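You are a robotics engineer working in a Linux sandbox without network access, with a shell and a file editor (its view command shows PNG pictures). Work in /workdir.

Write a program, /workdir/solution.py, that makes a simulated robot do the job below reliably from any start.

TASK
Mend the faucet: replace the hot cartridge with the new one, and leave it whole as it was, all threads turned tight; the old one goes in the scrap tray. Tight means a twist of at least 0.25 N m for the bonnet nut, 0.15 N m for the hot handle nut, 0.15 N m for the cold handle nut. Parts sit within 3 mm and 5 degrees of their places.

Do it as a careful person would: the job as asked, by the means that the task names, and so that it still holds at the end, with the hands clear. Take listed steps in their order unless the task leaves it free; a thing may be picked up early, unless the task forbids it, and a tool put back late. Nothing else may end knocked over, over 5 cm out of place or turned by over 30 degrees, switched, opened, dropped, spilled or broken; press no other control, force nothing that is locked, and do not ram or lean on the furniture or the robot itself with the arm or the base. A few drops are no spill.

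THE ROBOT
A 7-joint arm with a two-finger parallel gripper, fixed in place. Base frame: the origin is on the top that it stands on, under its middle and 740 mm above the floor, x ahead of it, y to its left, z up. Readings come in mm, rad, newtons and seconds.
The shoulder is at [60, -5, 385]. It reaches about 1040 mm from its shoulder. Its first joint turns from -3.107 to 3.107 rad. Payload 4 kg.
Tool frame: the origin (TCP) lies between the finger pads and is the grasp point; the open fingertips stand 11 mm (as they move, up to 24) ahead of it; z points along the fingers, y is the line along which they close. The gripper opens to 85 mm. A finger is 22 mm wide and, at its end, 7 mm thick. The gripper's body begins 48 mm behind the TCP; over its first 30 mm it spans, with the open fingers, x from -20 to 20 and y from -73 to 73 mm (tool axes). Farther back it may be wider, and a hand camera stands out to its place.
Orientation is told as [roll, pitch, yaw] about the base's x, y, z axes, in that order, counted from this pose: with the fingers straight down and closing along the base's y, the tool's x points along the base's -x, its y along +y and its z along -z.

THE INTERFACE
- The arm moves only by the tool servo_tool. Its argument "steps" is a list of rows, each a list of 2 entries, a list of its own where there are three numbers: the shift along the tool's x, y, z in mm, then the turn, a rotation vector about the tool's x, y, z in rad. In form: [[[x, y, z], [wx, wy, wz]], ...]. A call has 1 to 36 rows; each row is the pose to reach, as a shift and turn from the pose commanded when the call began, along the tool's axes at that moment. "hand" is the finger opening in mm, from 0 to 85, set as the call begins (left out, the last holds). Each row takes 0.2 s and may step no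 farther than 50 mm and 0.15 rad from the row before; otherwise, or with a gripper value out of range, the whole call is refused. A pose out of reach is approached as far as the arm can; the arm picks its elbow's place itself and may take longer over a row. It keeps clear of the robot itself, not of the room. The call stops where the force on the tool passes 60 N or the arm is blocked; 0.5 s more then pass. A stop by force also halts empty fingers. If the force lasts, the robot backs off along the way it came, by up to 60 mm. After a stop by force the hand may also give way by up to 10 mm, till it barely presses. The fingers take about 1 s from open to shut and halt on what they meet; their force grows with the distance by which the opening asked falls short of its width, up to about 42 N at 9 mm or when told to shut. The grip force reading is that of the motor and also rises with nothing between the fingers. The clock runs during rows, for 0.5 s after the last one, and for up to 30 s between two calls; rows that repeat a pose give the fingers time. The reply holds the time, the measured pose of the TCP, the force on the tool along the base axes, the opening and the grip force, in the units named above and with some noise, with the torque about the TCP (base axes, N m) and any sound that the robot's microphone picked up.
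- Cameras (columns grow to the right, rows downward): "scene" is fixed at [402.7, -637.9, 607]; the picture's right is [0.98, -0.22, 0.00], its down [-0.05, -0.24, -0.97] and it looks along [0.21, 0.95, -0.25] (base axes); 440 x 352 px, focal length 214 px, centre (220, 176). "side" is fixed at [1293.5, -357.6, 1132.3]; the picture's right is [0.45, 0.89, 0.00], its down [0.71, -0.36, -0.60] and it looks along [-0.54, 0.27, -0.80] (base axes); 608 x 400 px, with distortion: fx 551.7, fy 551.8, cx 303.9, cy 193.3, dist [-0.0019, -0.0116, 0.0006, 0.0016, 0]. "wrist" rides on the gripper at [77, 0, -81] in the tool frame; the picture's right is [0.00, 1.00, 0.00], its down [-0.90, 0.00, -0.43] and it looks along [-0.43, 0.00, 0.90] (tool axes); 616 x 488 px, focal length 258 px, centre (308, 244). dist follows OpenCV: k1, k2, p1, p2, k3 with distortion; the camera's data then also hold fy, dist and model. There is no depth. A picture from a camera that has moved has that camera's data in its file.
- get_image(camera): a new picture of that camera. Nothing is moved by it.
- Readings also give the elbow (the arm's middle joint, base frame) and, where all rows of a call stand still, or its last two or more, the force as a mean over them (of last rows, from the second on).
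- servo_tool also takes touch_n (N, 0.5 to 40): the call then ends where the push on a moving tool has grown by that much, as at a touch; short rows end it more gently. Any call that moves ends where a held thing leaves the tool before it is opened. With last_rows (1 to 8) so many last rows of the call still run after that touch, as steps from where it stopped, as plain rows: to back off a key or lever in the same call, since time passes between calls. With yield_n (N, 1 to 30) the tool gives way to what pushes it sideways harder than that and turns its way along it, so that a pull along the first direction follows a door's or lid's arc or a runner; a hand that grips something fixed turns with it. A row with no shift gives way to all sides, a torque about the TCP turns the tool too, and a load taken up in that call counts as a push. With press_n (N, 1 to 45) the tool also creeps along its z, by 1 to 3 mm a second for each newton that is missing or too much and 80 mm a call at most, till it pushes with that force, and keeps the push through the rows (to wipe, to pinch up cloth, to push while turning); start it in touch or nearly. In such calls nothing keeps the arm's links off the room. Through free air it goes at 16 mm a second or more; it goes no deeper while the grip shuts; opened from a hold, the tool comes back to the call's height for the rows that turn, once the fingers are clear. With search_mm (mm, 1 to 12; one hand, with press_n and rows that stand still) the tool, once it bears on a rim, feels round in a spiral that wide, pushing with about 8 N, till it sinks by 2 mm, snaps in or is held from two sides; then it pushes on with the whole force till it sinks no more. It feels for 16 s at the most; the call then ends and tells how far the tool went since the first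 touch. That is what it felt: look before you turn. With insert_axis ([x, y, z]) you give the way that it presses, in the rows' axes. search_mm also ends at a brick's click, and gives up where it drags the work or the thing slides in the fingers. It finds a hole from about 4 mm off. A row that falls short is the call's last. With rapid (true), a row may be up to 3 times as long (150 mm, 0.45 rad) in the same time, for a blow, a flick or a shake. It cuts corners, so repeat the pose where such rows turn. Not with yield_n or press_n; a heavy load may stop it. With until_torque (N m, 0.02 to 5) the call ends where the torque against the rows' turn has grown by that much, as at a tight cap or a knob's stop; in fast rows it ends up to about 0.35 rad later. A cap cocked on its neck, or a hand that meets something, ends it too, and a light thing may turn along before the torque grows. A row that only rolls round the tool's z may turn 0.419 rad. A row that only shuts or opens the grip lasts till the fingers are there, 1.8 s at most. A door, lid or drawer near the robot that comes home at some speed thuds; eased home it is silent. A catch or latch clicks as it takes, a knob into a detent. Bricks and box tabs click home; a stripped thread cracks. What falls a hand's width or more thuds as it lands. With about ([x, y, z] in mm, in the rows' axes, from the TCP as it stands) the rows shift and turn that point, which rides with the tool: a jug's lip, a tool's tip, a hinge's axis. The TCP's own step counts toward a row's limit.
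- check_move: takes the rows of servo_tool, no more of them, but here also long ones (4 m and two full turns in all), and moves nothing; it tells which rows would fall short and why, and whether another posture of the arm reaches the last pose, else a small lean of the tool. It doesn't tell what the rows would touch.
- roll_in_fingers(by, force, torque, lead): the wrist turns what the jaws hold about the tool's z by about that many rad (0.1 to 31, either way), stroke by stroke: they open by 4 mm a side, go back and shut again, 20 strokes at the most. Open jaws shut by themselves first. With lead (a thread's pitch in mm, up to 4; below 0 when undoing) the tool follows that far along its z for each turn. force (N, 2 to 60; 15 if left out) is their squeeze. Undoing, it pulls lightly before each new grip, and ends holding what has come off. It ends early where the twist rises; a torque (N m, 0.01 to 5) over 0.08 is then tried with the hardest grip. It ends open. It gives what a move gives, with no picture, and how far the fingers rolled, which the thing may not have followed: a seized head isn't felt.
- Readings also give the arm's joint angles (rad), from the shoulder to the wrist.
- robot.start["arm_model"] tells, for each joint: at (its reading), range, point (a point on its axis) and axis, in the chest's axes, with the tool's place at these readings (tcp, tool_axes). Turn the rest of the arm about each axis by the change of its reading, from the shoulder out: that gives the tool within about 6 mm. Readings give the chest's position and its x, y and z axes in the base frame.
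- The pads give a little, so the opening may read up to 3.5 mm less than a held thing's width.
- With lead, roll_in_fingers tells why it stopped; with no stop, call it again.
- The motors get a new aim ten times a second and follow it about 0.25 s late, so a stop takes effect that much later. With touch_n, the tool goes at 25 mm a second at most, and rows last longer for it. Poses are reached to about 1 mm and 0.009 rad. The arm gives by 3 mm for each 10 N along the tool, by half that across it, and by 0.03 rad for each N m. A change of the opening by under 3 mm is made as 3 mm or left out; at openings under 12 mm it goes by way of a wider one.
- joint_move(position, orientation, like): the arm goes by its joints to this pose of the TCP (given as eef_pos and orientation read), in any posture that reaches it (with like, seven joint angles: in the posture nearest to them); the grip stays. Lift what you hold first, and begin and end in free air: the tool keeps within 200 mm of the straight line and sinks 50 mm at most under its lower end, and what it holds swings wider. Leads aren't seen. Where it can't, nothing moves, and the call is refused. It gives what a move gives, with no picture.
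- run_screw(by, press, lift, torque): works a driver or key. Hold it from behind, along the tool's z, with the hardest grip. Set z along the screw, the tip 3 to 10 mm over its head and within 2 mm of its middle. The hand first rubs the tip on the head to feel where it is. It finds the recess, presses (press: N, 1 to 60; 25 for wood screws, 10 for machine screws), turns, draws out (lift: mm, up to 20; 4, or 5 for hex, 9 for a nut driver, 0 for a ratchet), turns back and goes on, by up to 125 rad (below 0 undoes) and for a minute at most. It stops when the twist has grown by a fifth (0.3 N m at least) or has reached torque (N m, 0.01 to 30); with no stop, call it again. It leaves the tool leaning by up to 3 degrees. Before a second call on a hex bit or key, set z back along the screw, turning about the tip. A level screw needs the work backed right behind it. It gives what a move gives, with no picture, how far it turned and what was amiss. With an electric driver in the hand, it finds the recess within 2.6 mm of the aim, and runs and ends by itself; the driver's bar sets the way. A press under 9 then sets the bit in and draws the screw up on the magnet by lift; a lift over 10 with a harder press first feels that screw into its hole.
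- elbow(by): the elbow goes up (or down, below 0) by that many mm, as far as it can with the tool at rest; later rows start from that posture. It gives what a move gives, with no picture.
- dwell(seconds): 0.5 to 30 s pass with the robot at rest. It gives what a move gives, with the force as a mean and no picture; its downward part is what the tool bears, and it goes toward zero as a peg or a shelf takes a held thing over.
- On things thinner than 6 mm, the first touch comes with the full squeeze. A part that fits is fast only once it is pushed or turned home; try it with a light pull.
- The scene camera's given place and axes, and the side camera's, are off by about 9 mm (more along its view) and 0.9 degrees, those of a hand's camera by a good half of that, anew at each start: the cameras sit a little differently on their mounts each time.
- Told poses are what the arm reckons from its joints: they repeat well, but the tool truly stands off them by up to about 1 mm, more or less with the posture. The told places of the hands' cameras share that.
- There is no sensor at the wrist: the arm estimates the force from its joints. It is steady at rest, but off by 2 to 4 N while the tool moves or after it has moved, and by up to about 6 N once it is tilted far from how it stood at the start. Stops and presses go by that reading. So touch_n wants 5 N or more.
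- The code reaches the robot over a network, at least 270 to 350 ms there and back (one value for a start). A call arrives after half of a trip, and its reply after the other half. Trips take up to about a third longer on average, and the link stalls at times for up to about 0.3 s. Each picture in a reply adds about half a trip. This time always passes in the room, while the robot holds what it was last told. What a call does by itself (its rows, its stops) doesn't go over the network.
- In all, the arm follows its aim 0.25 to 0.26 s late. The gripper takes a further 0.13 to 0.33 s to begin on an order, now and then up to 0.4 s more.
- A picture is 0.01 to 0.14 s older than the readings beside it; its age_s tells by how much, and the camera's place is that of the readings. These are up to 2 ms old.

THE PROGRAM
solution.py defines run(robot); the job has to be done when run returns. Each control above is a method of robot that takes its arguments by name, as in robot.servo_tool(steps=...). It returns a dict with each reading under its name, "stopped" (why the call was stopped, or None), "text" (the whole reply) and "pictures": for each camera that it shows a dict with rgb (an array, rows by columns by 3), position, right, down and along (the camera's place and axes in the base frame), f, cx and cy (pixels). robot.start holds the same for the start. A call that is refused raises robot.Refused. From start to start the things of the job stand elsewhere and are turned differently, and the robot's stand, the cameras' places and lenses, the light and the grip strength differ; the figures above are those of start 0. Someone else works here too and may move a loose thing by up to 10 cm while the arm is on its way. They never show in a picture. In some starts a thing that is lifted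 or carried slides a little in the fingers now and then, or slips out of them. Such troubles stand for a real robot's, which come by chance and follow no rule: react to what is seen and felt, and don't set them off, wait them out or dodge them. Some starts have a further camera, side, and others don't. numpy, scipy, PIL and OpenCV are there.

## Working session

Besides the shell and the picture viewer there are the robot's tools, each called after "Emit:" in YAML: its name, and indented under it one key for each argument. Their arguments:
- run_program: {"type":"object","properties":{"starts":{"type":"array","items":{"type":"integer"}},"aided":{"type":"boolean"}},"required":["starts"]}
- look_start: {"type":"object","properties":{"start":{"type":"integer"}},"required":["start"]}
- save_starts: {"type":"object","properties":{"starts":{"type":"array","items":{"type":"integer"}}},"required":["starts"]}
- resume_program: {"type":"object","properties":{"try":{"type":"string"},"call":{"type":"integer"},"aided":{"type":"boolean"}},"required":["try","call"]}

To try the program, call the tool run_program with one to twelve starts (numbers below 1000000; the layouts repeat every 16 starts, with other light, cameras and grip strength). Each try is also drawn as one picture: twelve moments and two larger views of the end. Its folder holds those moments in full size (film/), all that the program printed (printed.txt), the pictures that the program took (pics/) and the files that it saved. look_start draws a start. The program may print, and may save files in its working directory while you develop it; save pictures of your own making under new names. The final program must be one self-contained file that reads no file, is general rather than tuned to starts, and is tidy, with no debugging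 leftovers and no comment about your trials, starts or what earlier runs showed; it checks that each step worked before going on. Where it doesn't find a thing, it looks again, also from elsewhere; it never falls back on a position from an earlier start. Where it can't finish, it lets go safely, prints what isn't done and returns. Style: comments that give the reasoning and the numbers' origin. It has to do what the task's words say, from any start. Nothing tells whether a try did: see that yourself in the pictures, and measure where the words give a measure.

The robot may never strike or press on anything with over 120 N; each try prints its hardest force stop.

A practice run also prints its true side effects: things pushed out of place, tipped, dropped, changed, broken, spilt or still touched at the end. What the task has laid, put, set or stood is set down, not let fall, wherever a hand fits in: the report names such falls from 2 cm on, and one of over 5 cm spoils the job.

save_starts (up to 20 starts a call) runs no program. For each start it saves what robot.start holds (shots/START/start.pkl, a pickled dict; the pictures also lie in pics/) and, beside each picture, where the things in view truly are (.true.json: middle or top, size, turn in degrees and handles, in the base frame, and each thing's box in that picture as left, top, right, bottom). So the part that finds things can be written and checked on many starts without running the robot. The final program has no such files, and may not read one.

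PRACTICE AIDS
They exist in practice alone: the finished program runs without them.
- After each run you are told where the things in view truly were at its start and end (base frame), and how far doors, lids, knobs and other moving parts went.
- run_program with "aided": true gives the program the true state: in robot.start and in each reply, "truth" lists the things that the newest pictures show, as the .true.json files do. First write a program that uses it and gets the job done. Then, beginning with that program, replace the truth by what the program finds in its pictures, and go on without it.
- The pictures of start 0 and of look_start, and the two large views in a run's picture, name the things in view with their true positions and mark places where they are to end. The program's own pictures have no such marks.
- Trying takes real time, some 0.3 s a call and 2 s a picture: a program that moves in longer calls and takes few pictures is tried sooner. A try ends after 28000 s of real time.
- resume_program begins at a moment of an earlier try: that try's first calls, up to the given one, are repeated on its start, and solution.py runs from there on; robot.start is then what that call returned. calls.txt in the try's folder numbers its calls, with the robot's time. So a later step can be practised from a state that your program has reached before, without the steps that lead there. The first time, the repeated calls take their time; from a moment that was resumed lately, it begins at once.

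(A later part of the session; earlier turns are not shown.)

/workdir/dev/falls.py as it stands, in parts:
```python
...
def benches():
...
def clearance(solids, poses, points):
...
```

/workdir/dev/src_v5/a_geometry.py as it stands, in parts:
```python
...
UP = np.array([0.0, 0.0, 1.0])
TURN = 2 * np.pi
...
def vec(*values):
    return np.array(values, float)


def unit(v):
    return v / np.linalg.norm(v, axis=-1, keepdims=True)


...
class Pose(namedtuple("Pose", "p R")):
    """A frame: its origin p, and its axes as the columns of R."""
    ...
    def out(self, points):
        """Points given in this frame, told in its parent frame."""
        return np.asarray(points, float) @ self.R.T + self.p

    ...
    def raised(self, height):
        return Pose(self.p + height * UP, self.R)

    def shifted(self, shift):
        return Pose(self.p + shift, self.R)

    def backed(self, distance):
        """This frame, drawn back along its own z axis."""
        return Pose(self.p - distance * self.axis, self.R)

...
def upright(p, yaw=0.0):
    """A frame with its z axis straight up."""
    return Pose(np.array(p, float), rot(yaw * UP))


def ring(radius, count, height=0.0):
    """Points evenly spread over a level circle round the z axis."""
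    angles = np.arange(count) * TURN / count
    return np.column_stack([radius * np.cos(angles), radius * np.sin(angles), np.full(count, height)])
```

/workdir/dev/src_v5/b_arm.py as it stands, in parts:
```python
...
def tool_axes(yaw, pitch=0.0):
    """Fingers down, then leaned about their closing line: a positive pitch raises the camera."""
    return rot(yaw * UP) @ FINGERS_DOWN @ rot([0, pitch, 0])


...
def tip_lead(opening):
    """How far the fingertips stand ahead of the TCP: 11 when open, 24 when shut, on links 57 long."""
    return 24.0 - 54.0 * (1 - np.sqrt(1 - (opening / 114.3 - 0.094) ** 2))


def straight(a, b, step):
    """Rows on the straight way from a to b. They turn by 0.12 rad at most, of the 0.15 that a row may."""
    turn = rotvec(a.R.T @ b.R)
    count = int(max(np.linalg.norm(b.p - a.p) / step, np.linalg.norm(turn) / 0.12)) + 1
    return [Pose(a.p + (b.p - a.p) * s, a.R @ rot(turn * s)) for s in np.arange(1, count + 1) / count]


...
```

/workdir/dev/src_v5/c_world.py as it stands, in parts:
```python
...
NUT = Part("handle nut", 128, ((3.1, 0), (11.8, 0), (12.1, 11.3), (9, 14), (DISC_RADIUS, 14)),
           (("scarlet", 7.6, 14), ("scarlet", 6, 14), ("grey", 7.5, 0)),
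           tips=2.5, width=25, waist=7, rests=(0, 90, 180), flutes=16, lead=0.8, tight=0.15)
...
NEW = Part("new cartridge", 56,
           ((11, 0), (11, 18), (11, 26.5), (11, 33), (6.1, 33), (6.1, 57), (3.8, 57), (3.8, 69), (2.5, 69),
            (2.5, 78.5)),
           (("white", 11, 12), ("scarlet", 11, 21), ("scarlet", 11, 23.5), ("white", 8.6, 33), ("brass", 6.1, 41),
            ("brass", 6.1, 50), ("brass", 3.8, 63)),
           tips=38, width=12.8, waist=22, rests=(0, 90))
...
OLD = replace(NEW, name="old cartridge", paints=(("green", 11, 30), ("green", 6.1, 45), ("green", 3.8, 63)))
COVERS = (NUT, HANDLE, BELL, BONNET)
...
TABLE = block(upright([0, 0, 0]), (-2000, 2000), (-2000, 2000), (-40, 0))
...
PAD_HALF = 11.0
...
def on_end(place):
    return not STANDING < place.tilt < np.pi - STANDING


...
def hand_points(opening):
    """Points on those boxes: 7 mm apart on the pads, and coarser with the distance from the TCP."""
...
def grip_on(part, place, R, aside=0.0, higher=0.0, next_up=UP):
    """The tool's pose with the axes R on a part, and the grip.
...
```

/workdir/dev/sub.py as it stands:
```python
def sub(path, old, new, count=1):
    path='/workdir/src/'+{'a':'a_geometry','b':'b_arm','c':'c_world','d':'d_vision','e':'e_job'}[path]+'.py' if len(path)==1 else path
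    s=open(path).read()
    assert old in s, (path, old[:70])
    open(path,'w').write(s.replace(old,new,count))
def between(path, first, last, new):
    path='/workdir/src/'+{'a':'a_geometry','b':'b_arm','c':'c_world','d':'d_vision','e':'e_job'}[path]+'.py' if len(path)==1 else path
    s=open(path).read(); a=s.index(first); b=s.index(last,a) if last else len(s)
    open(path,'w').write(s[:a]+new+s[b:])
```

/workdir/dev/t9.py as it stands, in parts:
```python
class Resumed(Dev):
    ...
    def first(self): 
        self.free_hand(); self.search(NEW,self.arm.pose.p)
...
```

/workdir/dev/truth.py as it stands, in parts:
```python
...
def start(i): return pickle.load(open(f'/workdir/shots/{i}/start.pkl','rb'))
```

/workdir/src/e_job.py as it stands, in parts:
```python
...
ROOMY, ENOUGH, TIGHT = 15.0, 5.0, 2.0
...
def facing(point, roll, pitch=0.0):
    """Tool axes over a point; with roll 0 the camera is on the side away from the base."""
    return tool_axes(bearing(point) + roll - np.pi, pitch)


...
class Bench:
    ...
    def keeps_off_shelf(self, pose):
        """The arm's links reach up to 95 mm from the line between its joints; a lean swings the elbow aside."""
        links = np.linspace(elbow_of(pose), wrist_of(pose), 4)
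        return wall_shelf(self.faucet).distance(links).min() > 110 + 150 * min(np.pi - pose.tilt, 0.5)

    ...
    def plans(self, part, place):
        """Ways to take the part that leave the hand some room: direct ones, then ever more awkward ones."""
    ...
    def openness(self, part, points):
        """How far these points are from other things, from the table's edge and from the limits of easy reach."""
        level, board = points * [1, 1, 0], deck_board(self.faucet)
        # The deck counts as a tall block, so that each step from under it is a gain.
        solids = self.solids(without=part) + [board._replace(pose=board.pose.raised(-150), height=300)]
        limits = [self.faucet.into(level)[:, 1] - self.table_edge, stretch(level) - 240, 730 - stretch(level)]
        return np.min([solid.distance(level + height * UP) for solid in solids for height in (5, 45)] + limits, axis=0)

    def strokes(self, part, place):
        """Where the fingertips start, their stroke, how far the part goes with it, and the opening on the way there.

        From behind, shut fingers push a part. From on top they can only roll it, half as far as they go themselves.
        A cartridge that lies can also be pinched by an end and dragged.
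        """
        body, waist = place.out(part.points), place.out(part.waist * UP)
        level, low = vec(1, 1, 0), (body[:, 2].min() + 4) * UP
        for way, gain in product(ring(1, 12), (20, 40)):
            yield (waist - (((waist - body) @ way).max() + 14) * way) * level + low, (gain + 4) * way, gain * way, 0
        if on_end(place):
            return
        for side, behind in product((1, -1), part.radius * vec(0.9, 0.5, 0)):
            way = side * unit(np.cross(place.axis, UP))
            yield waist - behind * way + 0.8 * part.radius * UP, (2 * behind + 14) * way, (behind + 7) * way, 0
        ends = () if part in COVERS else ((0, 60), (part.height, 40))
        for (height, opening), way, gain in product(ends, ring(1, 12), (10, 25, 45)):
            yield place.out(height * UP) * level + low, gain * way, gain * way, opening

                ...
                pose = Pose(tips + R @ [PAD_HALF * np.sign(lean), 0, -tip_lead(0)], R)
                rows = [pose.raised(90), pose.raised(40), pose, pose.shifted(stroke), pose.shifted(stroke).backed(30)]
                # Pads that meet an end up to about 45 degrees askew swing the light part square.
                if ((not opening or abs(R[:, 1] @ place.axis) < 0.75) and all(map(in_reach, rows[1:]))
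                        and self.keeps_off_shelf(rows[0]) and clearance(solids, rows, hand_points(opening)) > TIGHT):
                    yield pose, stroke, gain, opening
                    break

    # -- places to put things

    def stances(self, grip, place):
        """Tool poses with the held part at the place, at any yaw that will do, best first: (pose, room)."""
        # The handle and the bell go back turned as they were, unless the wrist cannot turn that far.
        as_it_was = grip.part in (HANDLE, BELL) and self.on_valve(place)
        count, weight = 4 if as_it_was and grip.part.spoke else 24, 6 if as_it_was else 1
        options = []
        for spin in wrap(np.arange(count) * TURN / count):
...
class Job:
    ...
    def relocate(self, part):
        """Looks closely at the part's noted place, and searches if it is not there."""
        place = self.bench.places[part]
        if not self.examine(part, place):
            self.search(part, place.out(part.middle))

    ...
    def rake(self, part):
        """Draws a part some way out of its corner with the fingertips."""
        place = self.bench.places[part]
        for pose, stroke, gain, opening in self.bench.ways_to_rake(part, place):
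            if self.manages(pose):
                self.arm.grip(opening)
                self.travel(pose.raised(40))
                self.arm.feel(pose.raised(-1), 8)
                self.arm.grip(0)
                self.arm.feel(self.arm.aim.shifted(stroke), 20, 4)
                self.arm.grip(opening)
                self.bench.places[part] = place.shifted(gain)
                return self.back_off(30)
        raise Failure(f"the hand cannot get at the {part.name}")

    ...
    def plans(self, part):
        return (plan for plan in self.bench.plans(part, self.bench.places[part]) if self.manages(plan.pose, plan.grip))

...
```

```bash
cd /workdir; cat src/*.py > solution.py; awk 'length>120{print FILENAME": "FNR}' solution.py; python3 -m py_compile solution.py && echo ok; diff dev/final_v2.py solution.py; ls runs | tail -5
```

```text
ok
1332c1332,1338
<         return max(plans, key=lambda plan: plan.room - lean_and_roll(plan.pose)[1] ** 2, default=None)
---
>         return max(plans, key=lambda plan: self.merit(plan, part in (HANDLE, BELL) and tilt < STANDING), default=None)
> 
>     def merit(self, plan, keeps_yaw):
>         """Enough room comes first. A part that goes back turned as it was needs room for this grip on its seat too."""
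>         pose, grip, room = plan[:3]
>         at_seat = self.room_for(self.seats[grip.part] @ grip.held.inverse(), grip) if keeps_yaw else 0
>         return min(room, ENOUGH), room + max(at_seat, 0) / 2 - lean_and_roll(pose)[1] ** 2
045_start114
045_start121
046_start1
047_start1
048_start1
```

Emit:
run_program:
  starts: [115,116,117,118,119,120,122,123,137,124]

```text
start 115: the program ran to its end; ended at 902 s after 371 calls; force stops 0; side effects: none; picture: runs/049_start115/film.png
truly, at the start (base frame, mm): new cartridge middle [710.0, -22.0, 40.0], turned 145.0 degrees; trim bell middle [399.0, 40.0, 83.0], turned 0.0 degrees; cross handle middle [399.0, 40.0, 121.0], turned 0.0 degrees; trim bell middle [601.0, 40.0, 83.0], turned 0.0 degrees; cross handle middle [601.0, 40.0, 121.0], turned 0.0 degrees; hot handle nut middle [399.0, 40.0, 135.0], turned 0.0 degrees; cold handle nut middle [601.0, 40.0, 135.0], turned 0.0 degrees; scrap tray inside top [814.0, 170.0, 4.0], turned 2.0 degrees; leaflet middle [320.0, 405.0, 133.0], turned 10.0 degrees
truly, at the end (base frame, mm): new cartridge middle [399.0, 40.0, 95.0], turned 145.0 degrees; trim bell middle [399.0, 40.0, 83.0], turned 0.0 degrees; cross handle middle [399.0, 39.0, 121.0], turned 1.0 degrees; trim bell middle [601.0, 40.0, 83.0], turned 0.0 degrees; cross handle middle [601.0, 40.0, 121.0], turned 0.0 degrees; hot handle nut middle [399.0, 40.0, 135.0], turned -49.0 degrees; cold handle nut middle [601.0, 40.0, 135.0], turned -15.0 degrees; hot cartridge middle [806.0, 171.0, 44.0], turned 1.0 degrees; scrap tray inside top [814.0, 170.0, 4.0], turned 2.0 degrees; scrap tray middle [814.0, 170.0, 14.0], turned 2.0 degrees
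While scrapping the old cartridge: this grip does not reach into the tray.
The faucet is mended.

start 116: the program ran to its end; ended at 1191 s after 541 calls; force stops 0; side effects: none; picture: runs/049_start116/film.png
truly, at the start (base frame, mm): new cartridge middle [624.0, -139.0, 40.0], turned 163.0 degrees; trim bell middle [679.0, -312.0, 83.0], turned 135.0 degrees; cross handle middle [679.0, -312.0, 121.0], turned 135.0 degrees; trim bell middle [537.0, -169.0, 83.0], turned 135.0 degrees; cross handle middle [537.0, -169.0, 121.0], turned 135.0 degrees; hot handle nut middle [679.0, -312.0, 135.0], turned 135.0 degrees; cold handle nut middle [537.0, -169.0, 135.0], turned 135.0 degrees; scrap tray inside top [324.0, -51.0, 4.0], turned 173.0 degrees; scrap tray middle [324.0, -51.0, 14.0], turned 173.0 degrees
truly, at the end (base frame, mm): new cartridge middle [680.0, -312.0, 95.0], turned -138.0 degrees; trim bell middle [679.0, -313.0, 83.0], turned 135.0 degrees; cross handle middle [679.0, -313.0, 121.0], turned 134.0 degrees; trim bell middle [537.0, -169.0, 83.0], turned 135.0 degrees; cross handle middle [537.0, -169.0, 121.0], turned 135.0 degrees; hot handle nut middle [679.0, -312.0, 135.0], turned 89.0 degrees; cold handle nut middle [537.0, -169.0, 135.0], turned 129.0 degrees; hot cartridge middle [325.0, -53.0, 44.0], turned 104.0 degrees; scrap tray inside top [324.0, -51.0, 4.0], turned 173.0 degrees; scrap tray middle [324.0, -51.0, 14.0], turned 173.0 degrees
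The faucet is mended.

start 117: the program ran to its end; ended at 895 s after 379 calls; force stops 0; side effects: none; picture: runs/049_start117/film.png
truly, at the start (base frame, mm): new cartridge middle [803.0, -104.0, 40.0], turned -135.0 degrees; trim bell middle [349.0, -10.0, 83.0], turned 0.0 degrees; cross handle middle [349.0, -10.0, 121.0], turned 0.0 degrees; trim bell middle [551.0, -10.0, 83.0], turned 0.0 degrees; cross handle middle [551.0, -10.0, 121.0], turned 0.0 degrees; hot handle nut middle [349.0, -10.0, 135.0], turned 0.0 degrees; cold handle nut middle [551.0, -10.0, 135.0], turned 0.0 degrees; scrap tray inside top [723.0, 80.0, 4.0], turned -10.0 degrees; leaflet middle [314.0, 356.0, 133.0], turned 16.0 degrees
truly, at the end (base frame, mm): new cartridge middle [350.0, -10.0, 95.0], turned -136.0 degrees; trim bell middle [349.0, -10.0, 83.0], turned 4.0 degrees; cross handle middle [349.0, -10.0, 121.0], turned -2.0 degrees; trim bell middle [551.0, -10.0, 83.0], turned 0.0 degrees; cross handle middle [551.0, -10.0, 121.0], turned 0.0 degrees; hot handle nut middle [349.0, -10.0, 135.0], turned -47.0 degrees; cold handle nut middle [551.0, -10.0, 135.0], turned -5.0 degrees; hot cartridge middle [726.0, 78.0, 44.0], turned 6.0 degrees; scrap tray inside top [723.0, 80.0, 4.0], turned -10.0 degrees; scrap tray middle [723.0, 80.0, 14.0], turned -10.0 degrees
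The faucet is mended.

start 118: the program ran to its end; ended at 962 s after 395 calls; force stops 0; side effects: none; picture: runs/049_start118/film.png
truly, at the start (base frame, mm): new cartridge middle [507.0, 126.0, 40.0], turned 33.0 degrees; trim bell middle [349.0, 40.0, 83.0], turned 0.0 degrees; cross handle middle [349.0, 40.0, 121.0], turned 0.0 degrees; trim bell middle [551.0, 40.0, 83.0], turned 0.0 degrees; cross handle middle [551.0, 40.0, 121.0], turned 0.0 degrees; hot handle nut middle [349.0, 40.0, 135.0], turned 0.0 degrees; cold handle nut middle [551.0, 40.0, 135.0], turned 0.0 degrees; scrap tray inside top [713.0, 147.0, 4.0], turned 179.0 degrees; leaflet middle [428.0, 390.0, 133.0], turned 20.0 degrees
truly, at the end (base frame, mm): new cartridge middle [349.0, 40.0, 95.0], turned -27.0 degrees; trim bell middle [349.0, 40.0, 83.0], turned 5.0 degrees; cross handle middle [349.0, 40.0, 121.0], turned -1.0 degrees; trim bell middle [551.0, 40.0, 83.0], turned 0.0 degrees; cross handle middle [551.0, 40.0, 121.0], turned 0.0 degrees; hot handle nut middle [412.0, 83.0, 7.0], turned 139.0 degrees; cold handle nut middle [551.0, 40.0, 135.0], turned 0.0 degrees; hot cartridge middle [717.0, 149.0, 44.0], turned 0.0 degrees; scrap tray inside top [713.0, 147.0, 4.0], turned 179.0 degrees; scrap tray middle [713.0, 147.0, 14.0], turned 179.0 degrees; leaflet middle [428.0, 390.0, 133.0], turned 20.0 degrees
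While taking off the handle nut: it slipped out of the fingers.
Stopped: the hand cannot get at the handle nut. Not done: fitting the handle nut, checking the cold handle nut.

start 119: the program ran to its end; ended at 939 s after 453 calls; force stops 0; side effects: none; picture: runs/049_start119/film.png
truly, at the start (base frame, mm): new cartridge middle [675.0, -123.0, 40.0], turned -88.0 degrees; trim bell middle [349.0, -110.0, 83.0], turned 0.0 degrees; cross handle middle [349.0, -110.0, 121.0], turned 0.0 degrees; trim bell middle [551.0, -110.0, 83.0], turned 0.0 degrees; cross handle middle [551.0, -110.0, 121.0], turned 0.0 degrees; hot handle nut middle [349.0, -110.0, 135.0], turned 0.0 degrees; cold handle nut middle [551.0, -110.0, 135.0], turned 0.0 degrees; scrap tray inside top [716.0, 9.0, 4.0], turned 31.0 degrees; leaflet middle [360.0, 119.0, 133.0], turned 14.0 degrees
truly, at the end (base frame, mm): new cartridge middle [349.0, -110.0, 95.0], turned -89.0 degrees; trim bell middle [349.0, -110.0, 83.0], turned 0.0 degrees; cross handle middle [349.0, -110.0, 121.0], turned 0.0 degrees; trim bell middle [551.0, -110.0, 83.0], turned 0.0 degrees; cross handle middle [551.0, -110.0, 121.0], turned 0.0 degrees; hot handle nut middle [349.0, -110.0, 135.0], turned -34.0 degrees; cold handle nut middle [551.0, -110.0, 135.0], turned -5.0 degrees; hot cartridge middle [719.0, 10.0, 44.0], turned 0.0 degrees; scrap tray inside top [716.0, 9.0, 4.0], turned 31.0 degrees; leaflet middle [360.0, 119.0, 133.0], turned 14.0 degrees; scrap tray middle [716.0, 9.0, 14.0], turned 31.0 degrees
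The faucet is mended.

start 120: the program ran to its end; ended at 874 s after 357 calls; force stops 0; side effects: none; picture: runs/049_start120/film.png
truly, at the start (base frame, mm): new cartridge middle [761.0, 60.0, 40.0], turned 26.0 degrees; trim bell middle [399.0, -10.0, 83.0], turned 0.0 degrees; cross handle middle [399.0, -10.0, 121.0], turned 0.0 degrees; trim bell middle [601.0, -10.0, 83.0], turned 0.0 degrees; cross handle middle [601.0, -10.0, 121.0], turned 0.0 degrees; hot handle nut middle [399.0, -10.0, 135.0], turned 0.0 degrees; cold handle nut middle [601.0, -10.0, 135.0], turned 0.0 degrees; scrap tray inside top [755.0, 182.0, 4.0], turned 6.0 degrees; leaflet middle [402.0, 317.0, 133.0], turned 14.0 degrees
truly, at the end (base frame, mm): new cartridge middle [400.0, -10.0, 95.0], turned 26.0 degrees; trim bell middle [399.0, -10.0, 83.0], turned 0.0 degrees; cross handle middle [400.0, -10.0, 121.0], turned 1.0 degrees; trim bell middle [601.0, -10.0, 83.0], turned 0.0 degrees; cross handle middle [601.0, -10.0, 121.0], turned 0.0 degrees; hot handle nut middle [399.0, -10.0, 135.0], turned -47.0 degrees; cold handle nut middle [601.0, -10.0, 135.0], turned -5.0 degrees; hot cartridge middle [757.0, 182.0, 44.0], turned 0.0 degrees; scrap tray inside top [755.0, 182.0, 4.0], turned 6.0 degrees; scrap tray middle [755.0, 182.0, 14.0], turned 6.0 degrees
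The faucet is mended.

start 122: the program ran to its end; ended at 893 s after 366 calls; force stops 0; side effects: none; picture: runs/049_start122/film.png
truly, at the start (base frame, mm): new cartridge middle [583.0, -102.0, 40.0], turned -109.0 degrees; trim bell middle [299.0, -10.0, 83.0], turned 0.0 degrees; cross handle middle [299.0, -10.0, 121.0], turned 0.0 degrees; trim bell middle [501.0, -10.0, 83.0], turned 0.0 degrees; cross handle middle [501.0, -10.0, 121.0], turned 0.0 degrees; hot handle nut middle [299.0, -10.0, 135.0], turned 0.0 degrees; cold handle nut middle [501.0, -10.0, 135.0], turned 0.0 degrees; scrap tray inside top [684.0, 165.0, 4.0], turned 36.0 degrees; leaflet middle [323.0, 346.0, 133.0], turned -2.0 degrees; scrap tray middle [684.0, 165.0, 14.0], turned 36.0 degrees
truly, at the end (base frame, mm): new cartridge middle [299.0, -11.0, 95.0], turned -110.0 degrees; trim bell middle [299.0, -11.0, 83.0], turned 0.0 degrees; cross handle middle [299.0, -10.0, 121.0], turned -1.0 degrees; trim bell middle [501.0, -10.0, 83.0], turned 0.0 degrees; cross handle middle [501.0, -10.0, 121.0], turned 0.0 degrees; hot handle nut middle [299.0, -10.0, 135.0], turned 174.0 degrees; cold handle nut middle [501.0, -10.0, 135.0], turned -4.0 degrees; hot cartridge middle [687.0, 165.0, 44.0], turned 0.0 degrees; scrap tray inside top [684.0, 165.0, 4.0], turned 36.0 degrees; scrap tray middle [684.0, 165.0, 14.0], turned 36.0 degrees
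The faucet is mended.

start 123: the program ran to its end; ended at 914 s after 380 calls; force stops 0; side effects: none; picture: runs/049_start123/film.png
truly, at the start (base frame, mm): new cartridge middle [430.0, 303.0, 40.0], turned 104.0 degrees; trim bell middle [324.0, 311.0, 83.0], turned 45.0 degrees; cross handle middle [324.0, 311.0, 121.0], turned 45.0 degrees; trim bell middle [467.0, 453.0, 83.0], turned 45.0 degrees; cross handle middle [467.0, 453.0, 121.0], turned 45.0 degrees; hot handle nut middle [324.0, 311.0, 135.0], turned 45.0 degrees; cold handle nut middle [467.0, 453.0, 135.0], turned 45.0 degrees; scrap tray inside top [621.0, 590.0, 4.0], turned -118.0 degrees
truly, at the end (base frame, mm): new cartridge middle [325.0, 311.0, 95.0], turned 104.0 degrees; trim bell middle [324.0, 310.0, 83.0], turned 45.0 degrees; cross handle middle [325.0, 310.0, 121.0], turned 45.0 degrees; trim bell middle [467.0, 453.0, 83.0], turned 45.0 degrees; cross handle middle [467.0, 453.0, 121.0], turned 45.0 degrees; hot handle nut middle [324.0, 311.0, 135.0], turned 14.0 degrees; cold handle nut middle [467.0, 453.0, 135.0], turned 39.0 degrees; hot cartridge middle [604.0, 561.0, 44.0], turned 44.0 degrees; scrap tray inside top [621.0, 590.0, 4.0], turned -118.0 degrees; scrap tray middle [621.0, 590.0, 14.0], turned -118.0 degrees
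The faucet is mended.

start 137: the program ran to its end; ended at 1328 s after 624 calls; force stops 0; side effects: none; picture: runs/049_start137/film.png
truly, at the start (base frame, mm): new cartridge middle [398.0, 254.0, 40.0], turned 173.0 degrees; trim bell middle [395.0, 169.0, 83.0], turned 45.0 degrees; cross handle middle [395.0, 169.0, 121.0], turned 45.0 degrees; trim bell middle [538.0, 312.0, 83.0], turned 45.0 degrees; cross handle middle [538.0, 312.0, 121.0], turned 45.0 degrees; hot handle nut middle [395.0, 169.0, 135.0], turned 45.0 degrees; cold handle nut middle [538.0, 312.0, 135.0], turned 45.0 degrees; scrap tray inside top [714.0, 430.0, 4.0], turned 74.0 degrees
truly, at the end (base frame, mm): new cartridge middle [396.0, 169.0, 95.0], turned -131.0 degrees; trim bell middle [395.0, 170.0, 83.0], turned 45.0 degrees; cross handle middle [396.0, 169.0, 121.0], turned 46.0 degrees; trim bell middle [538.0, 312.0, 83.0], turned 45.0 degrees; cross handle middle [538.0, 312.0, 121.0], turned 45.0 degrees; hot handle nut middle [395.0, 169.0, 135.0], turned 22.0 degrees; cold handle nut middle [538.0, 312.0, 135.0], turned 40.0 degrees; hot cartridge middle [704.0, 437.0, 44.0], turned 44.0 degrees; scrap tray inside top [714.0, 430.0, 4.0], turned 74.0 degrees; leaflet middle [277.0, 392.0, 133.0], turned 45.0 degrees; scrap tray middle [714.0, 430.0, 14.0], turned 74.0 degrees
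While fitting the new cartridge: it slipped out of the fingers.
While fitting the cross handle: it does not sit in its place.
While fitting the cross handle: it does not sit in its place.
The faucet is mended.

start 124: the program ran to its end; ended at 905 s after 390 calls; force stops 0; side effects: none; picture: runs/049_start124/film.png
truly, at the start (base frame, mm): new cartridge middle [807.0, 15.0, 40.0], turned -129.0 degrees; trim bell middle [449.0, 40.0, 83.0], turned 0.0 degrees; cross handle middle [449.0, 40.0, 121.0], turned 0.0 degrees; trim bell middle [651.0, 40.0, 83.0], turned 0.0 degrees; cross handle middle [651.0, 40.0, 121.0], turned 0.0 degrees; hot handle nut middle [449.0, 40.0, 135.0], turned 0.0 degrees; cold handle nut middle [651.0, 40.0, 135.0], turned 0.0 degrees; scrap tray inside top [872.0, 134.0, 4.0], turned -25.0 degrees
truly, at the end (base frame, mm): new cartridge middle [449.0, 40.0, 95.0], turned -129.0 degrees; trim bell middle [449.0, 40.0, 83.0], turned 0.0 degrees; cross handle middle [449.0, 40.0, 121.0], turned 0.0 degrees; trim bell middle [651.0, 40.0, 83.0], turned 0.0 degrees; cross handle middle [651.0, 40.0, 121.0], turned 0.0 degrees; hot handle nut middle [449.0, 40.0, 135.0], turned -32.0 degrees; cold handle nut middle [651.0, 40.0, 135.0], turned -5.0 degrees; hot cartridge middle [827.0, 125.0, 44.0], turned 1.0 degrees; scrap tray inside top [872.0, 134.0, 4.0], turned -25.0 degrees; scrap tray middle [872.0, 134.0, 14.0], turned -25.0 degrees; leaflet middle [472.0, 316.0, 133.0], turned 5.0 degrees
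While fitting the cross handle: it has slid in the fingers.
The faucet is mended.
```

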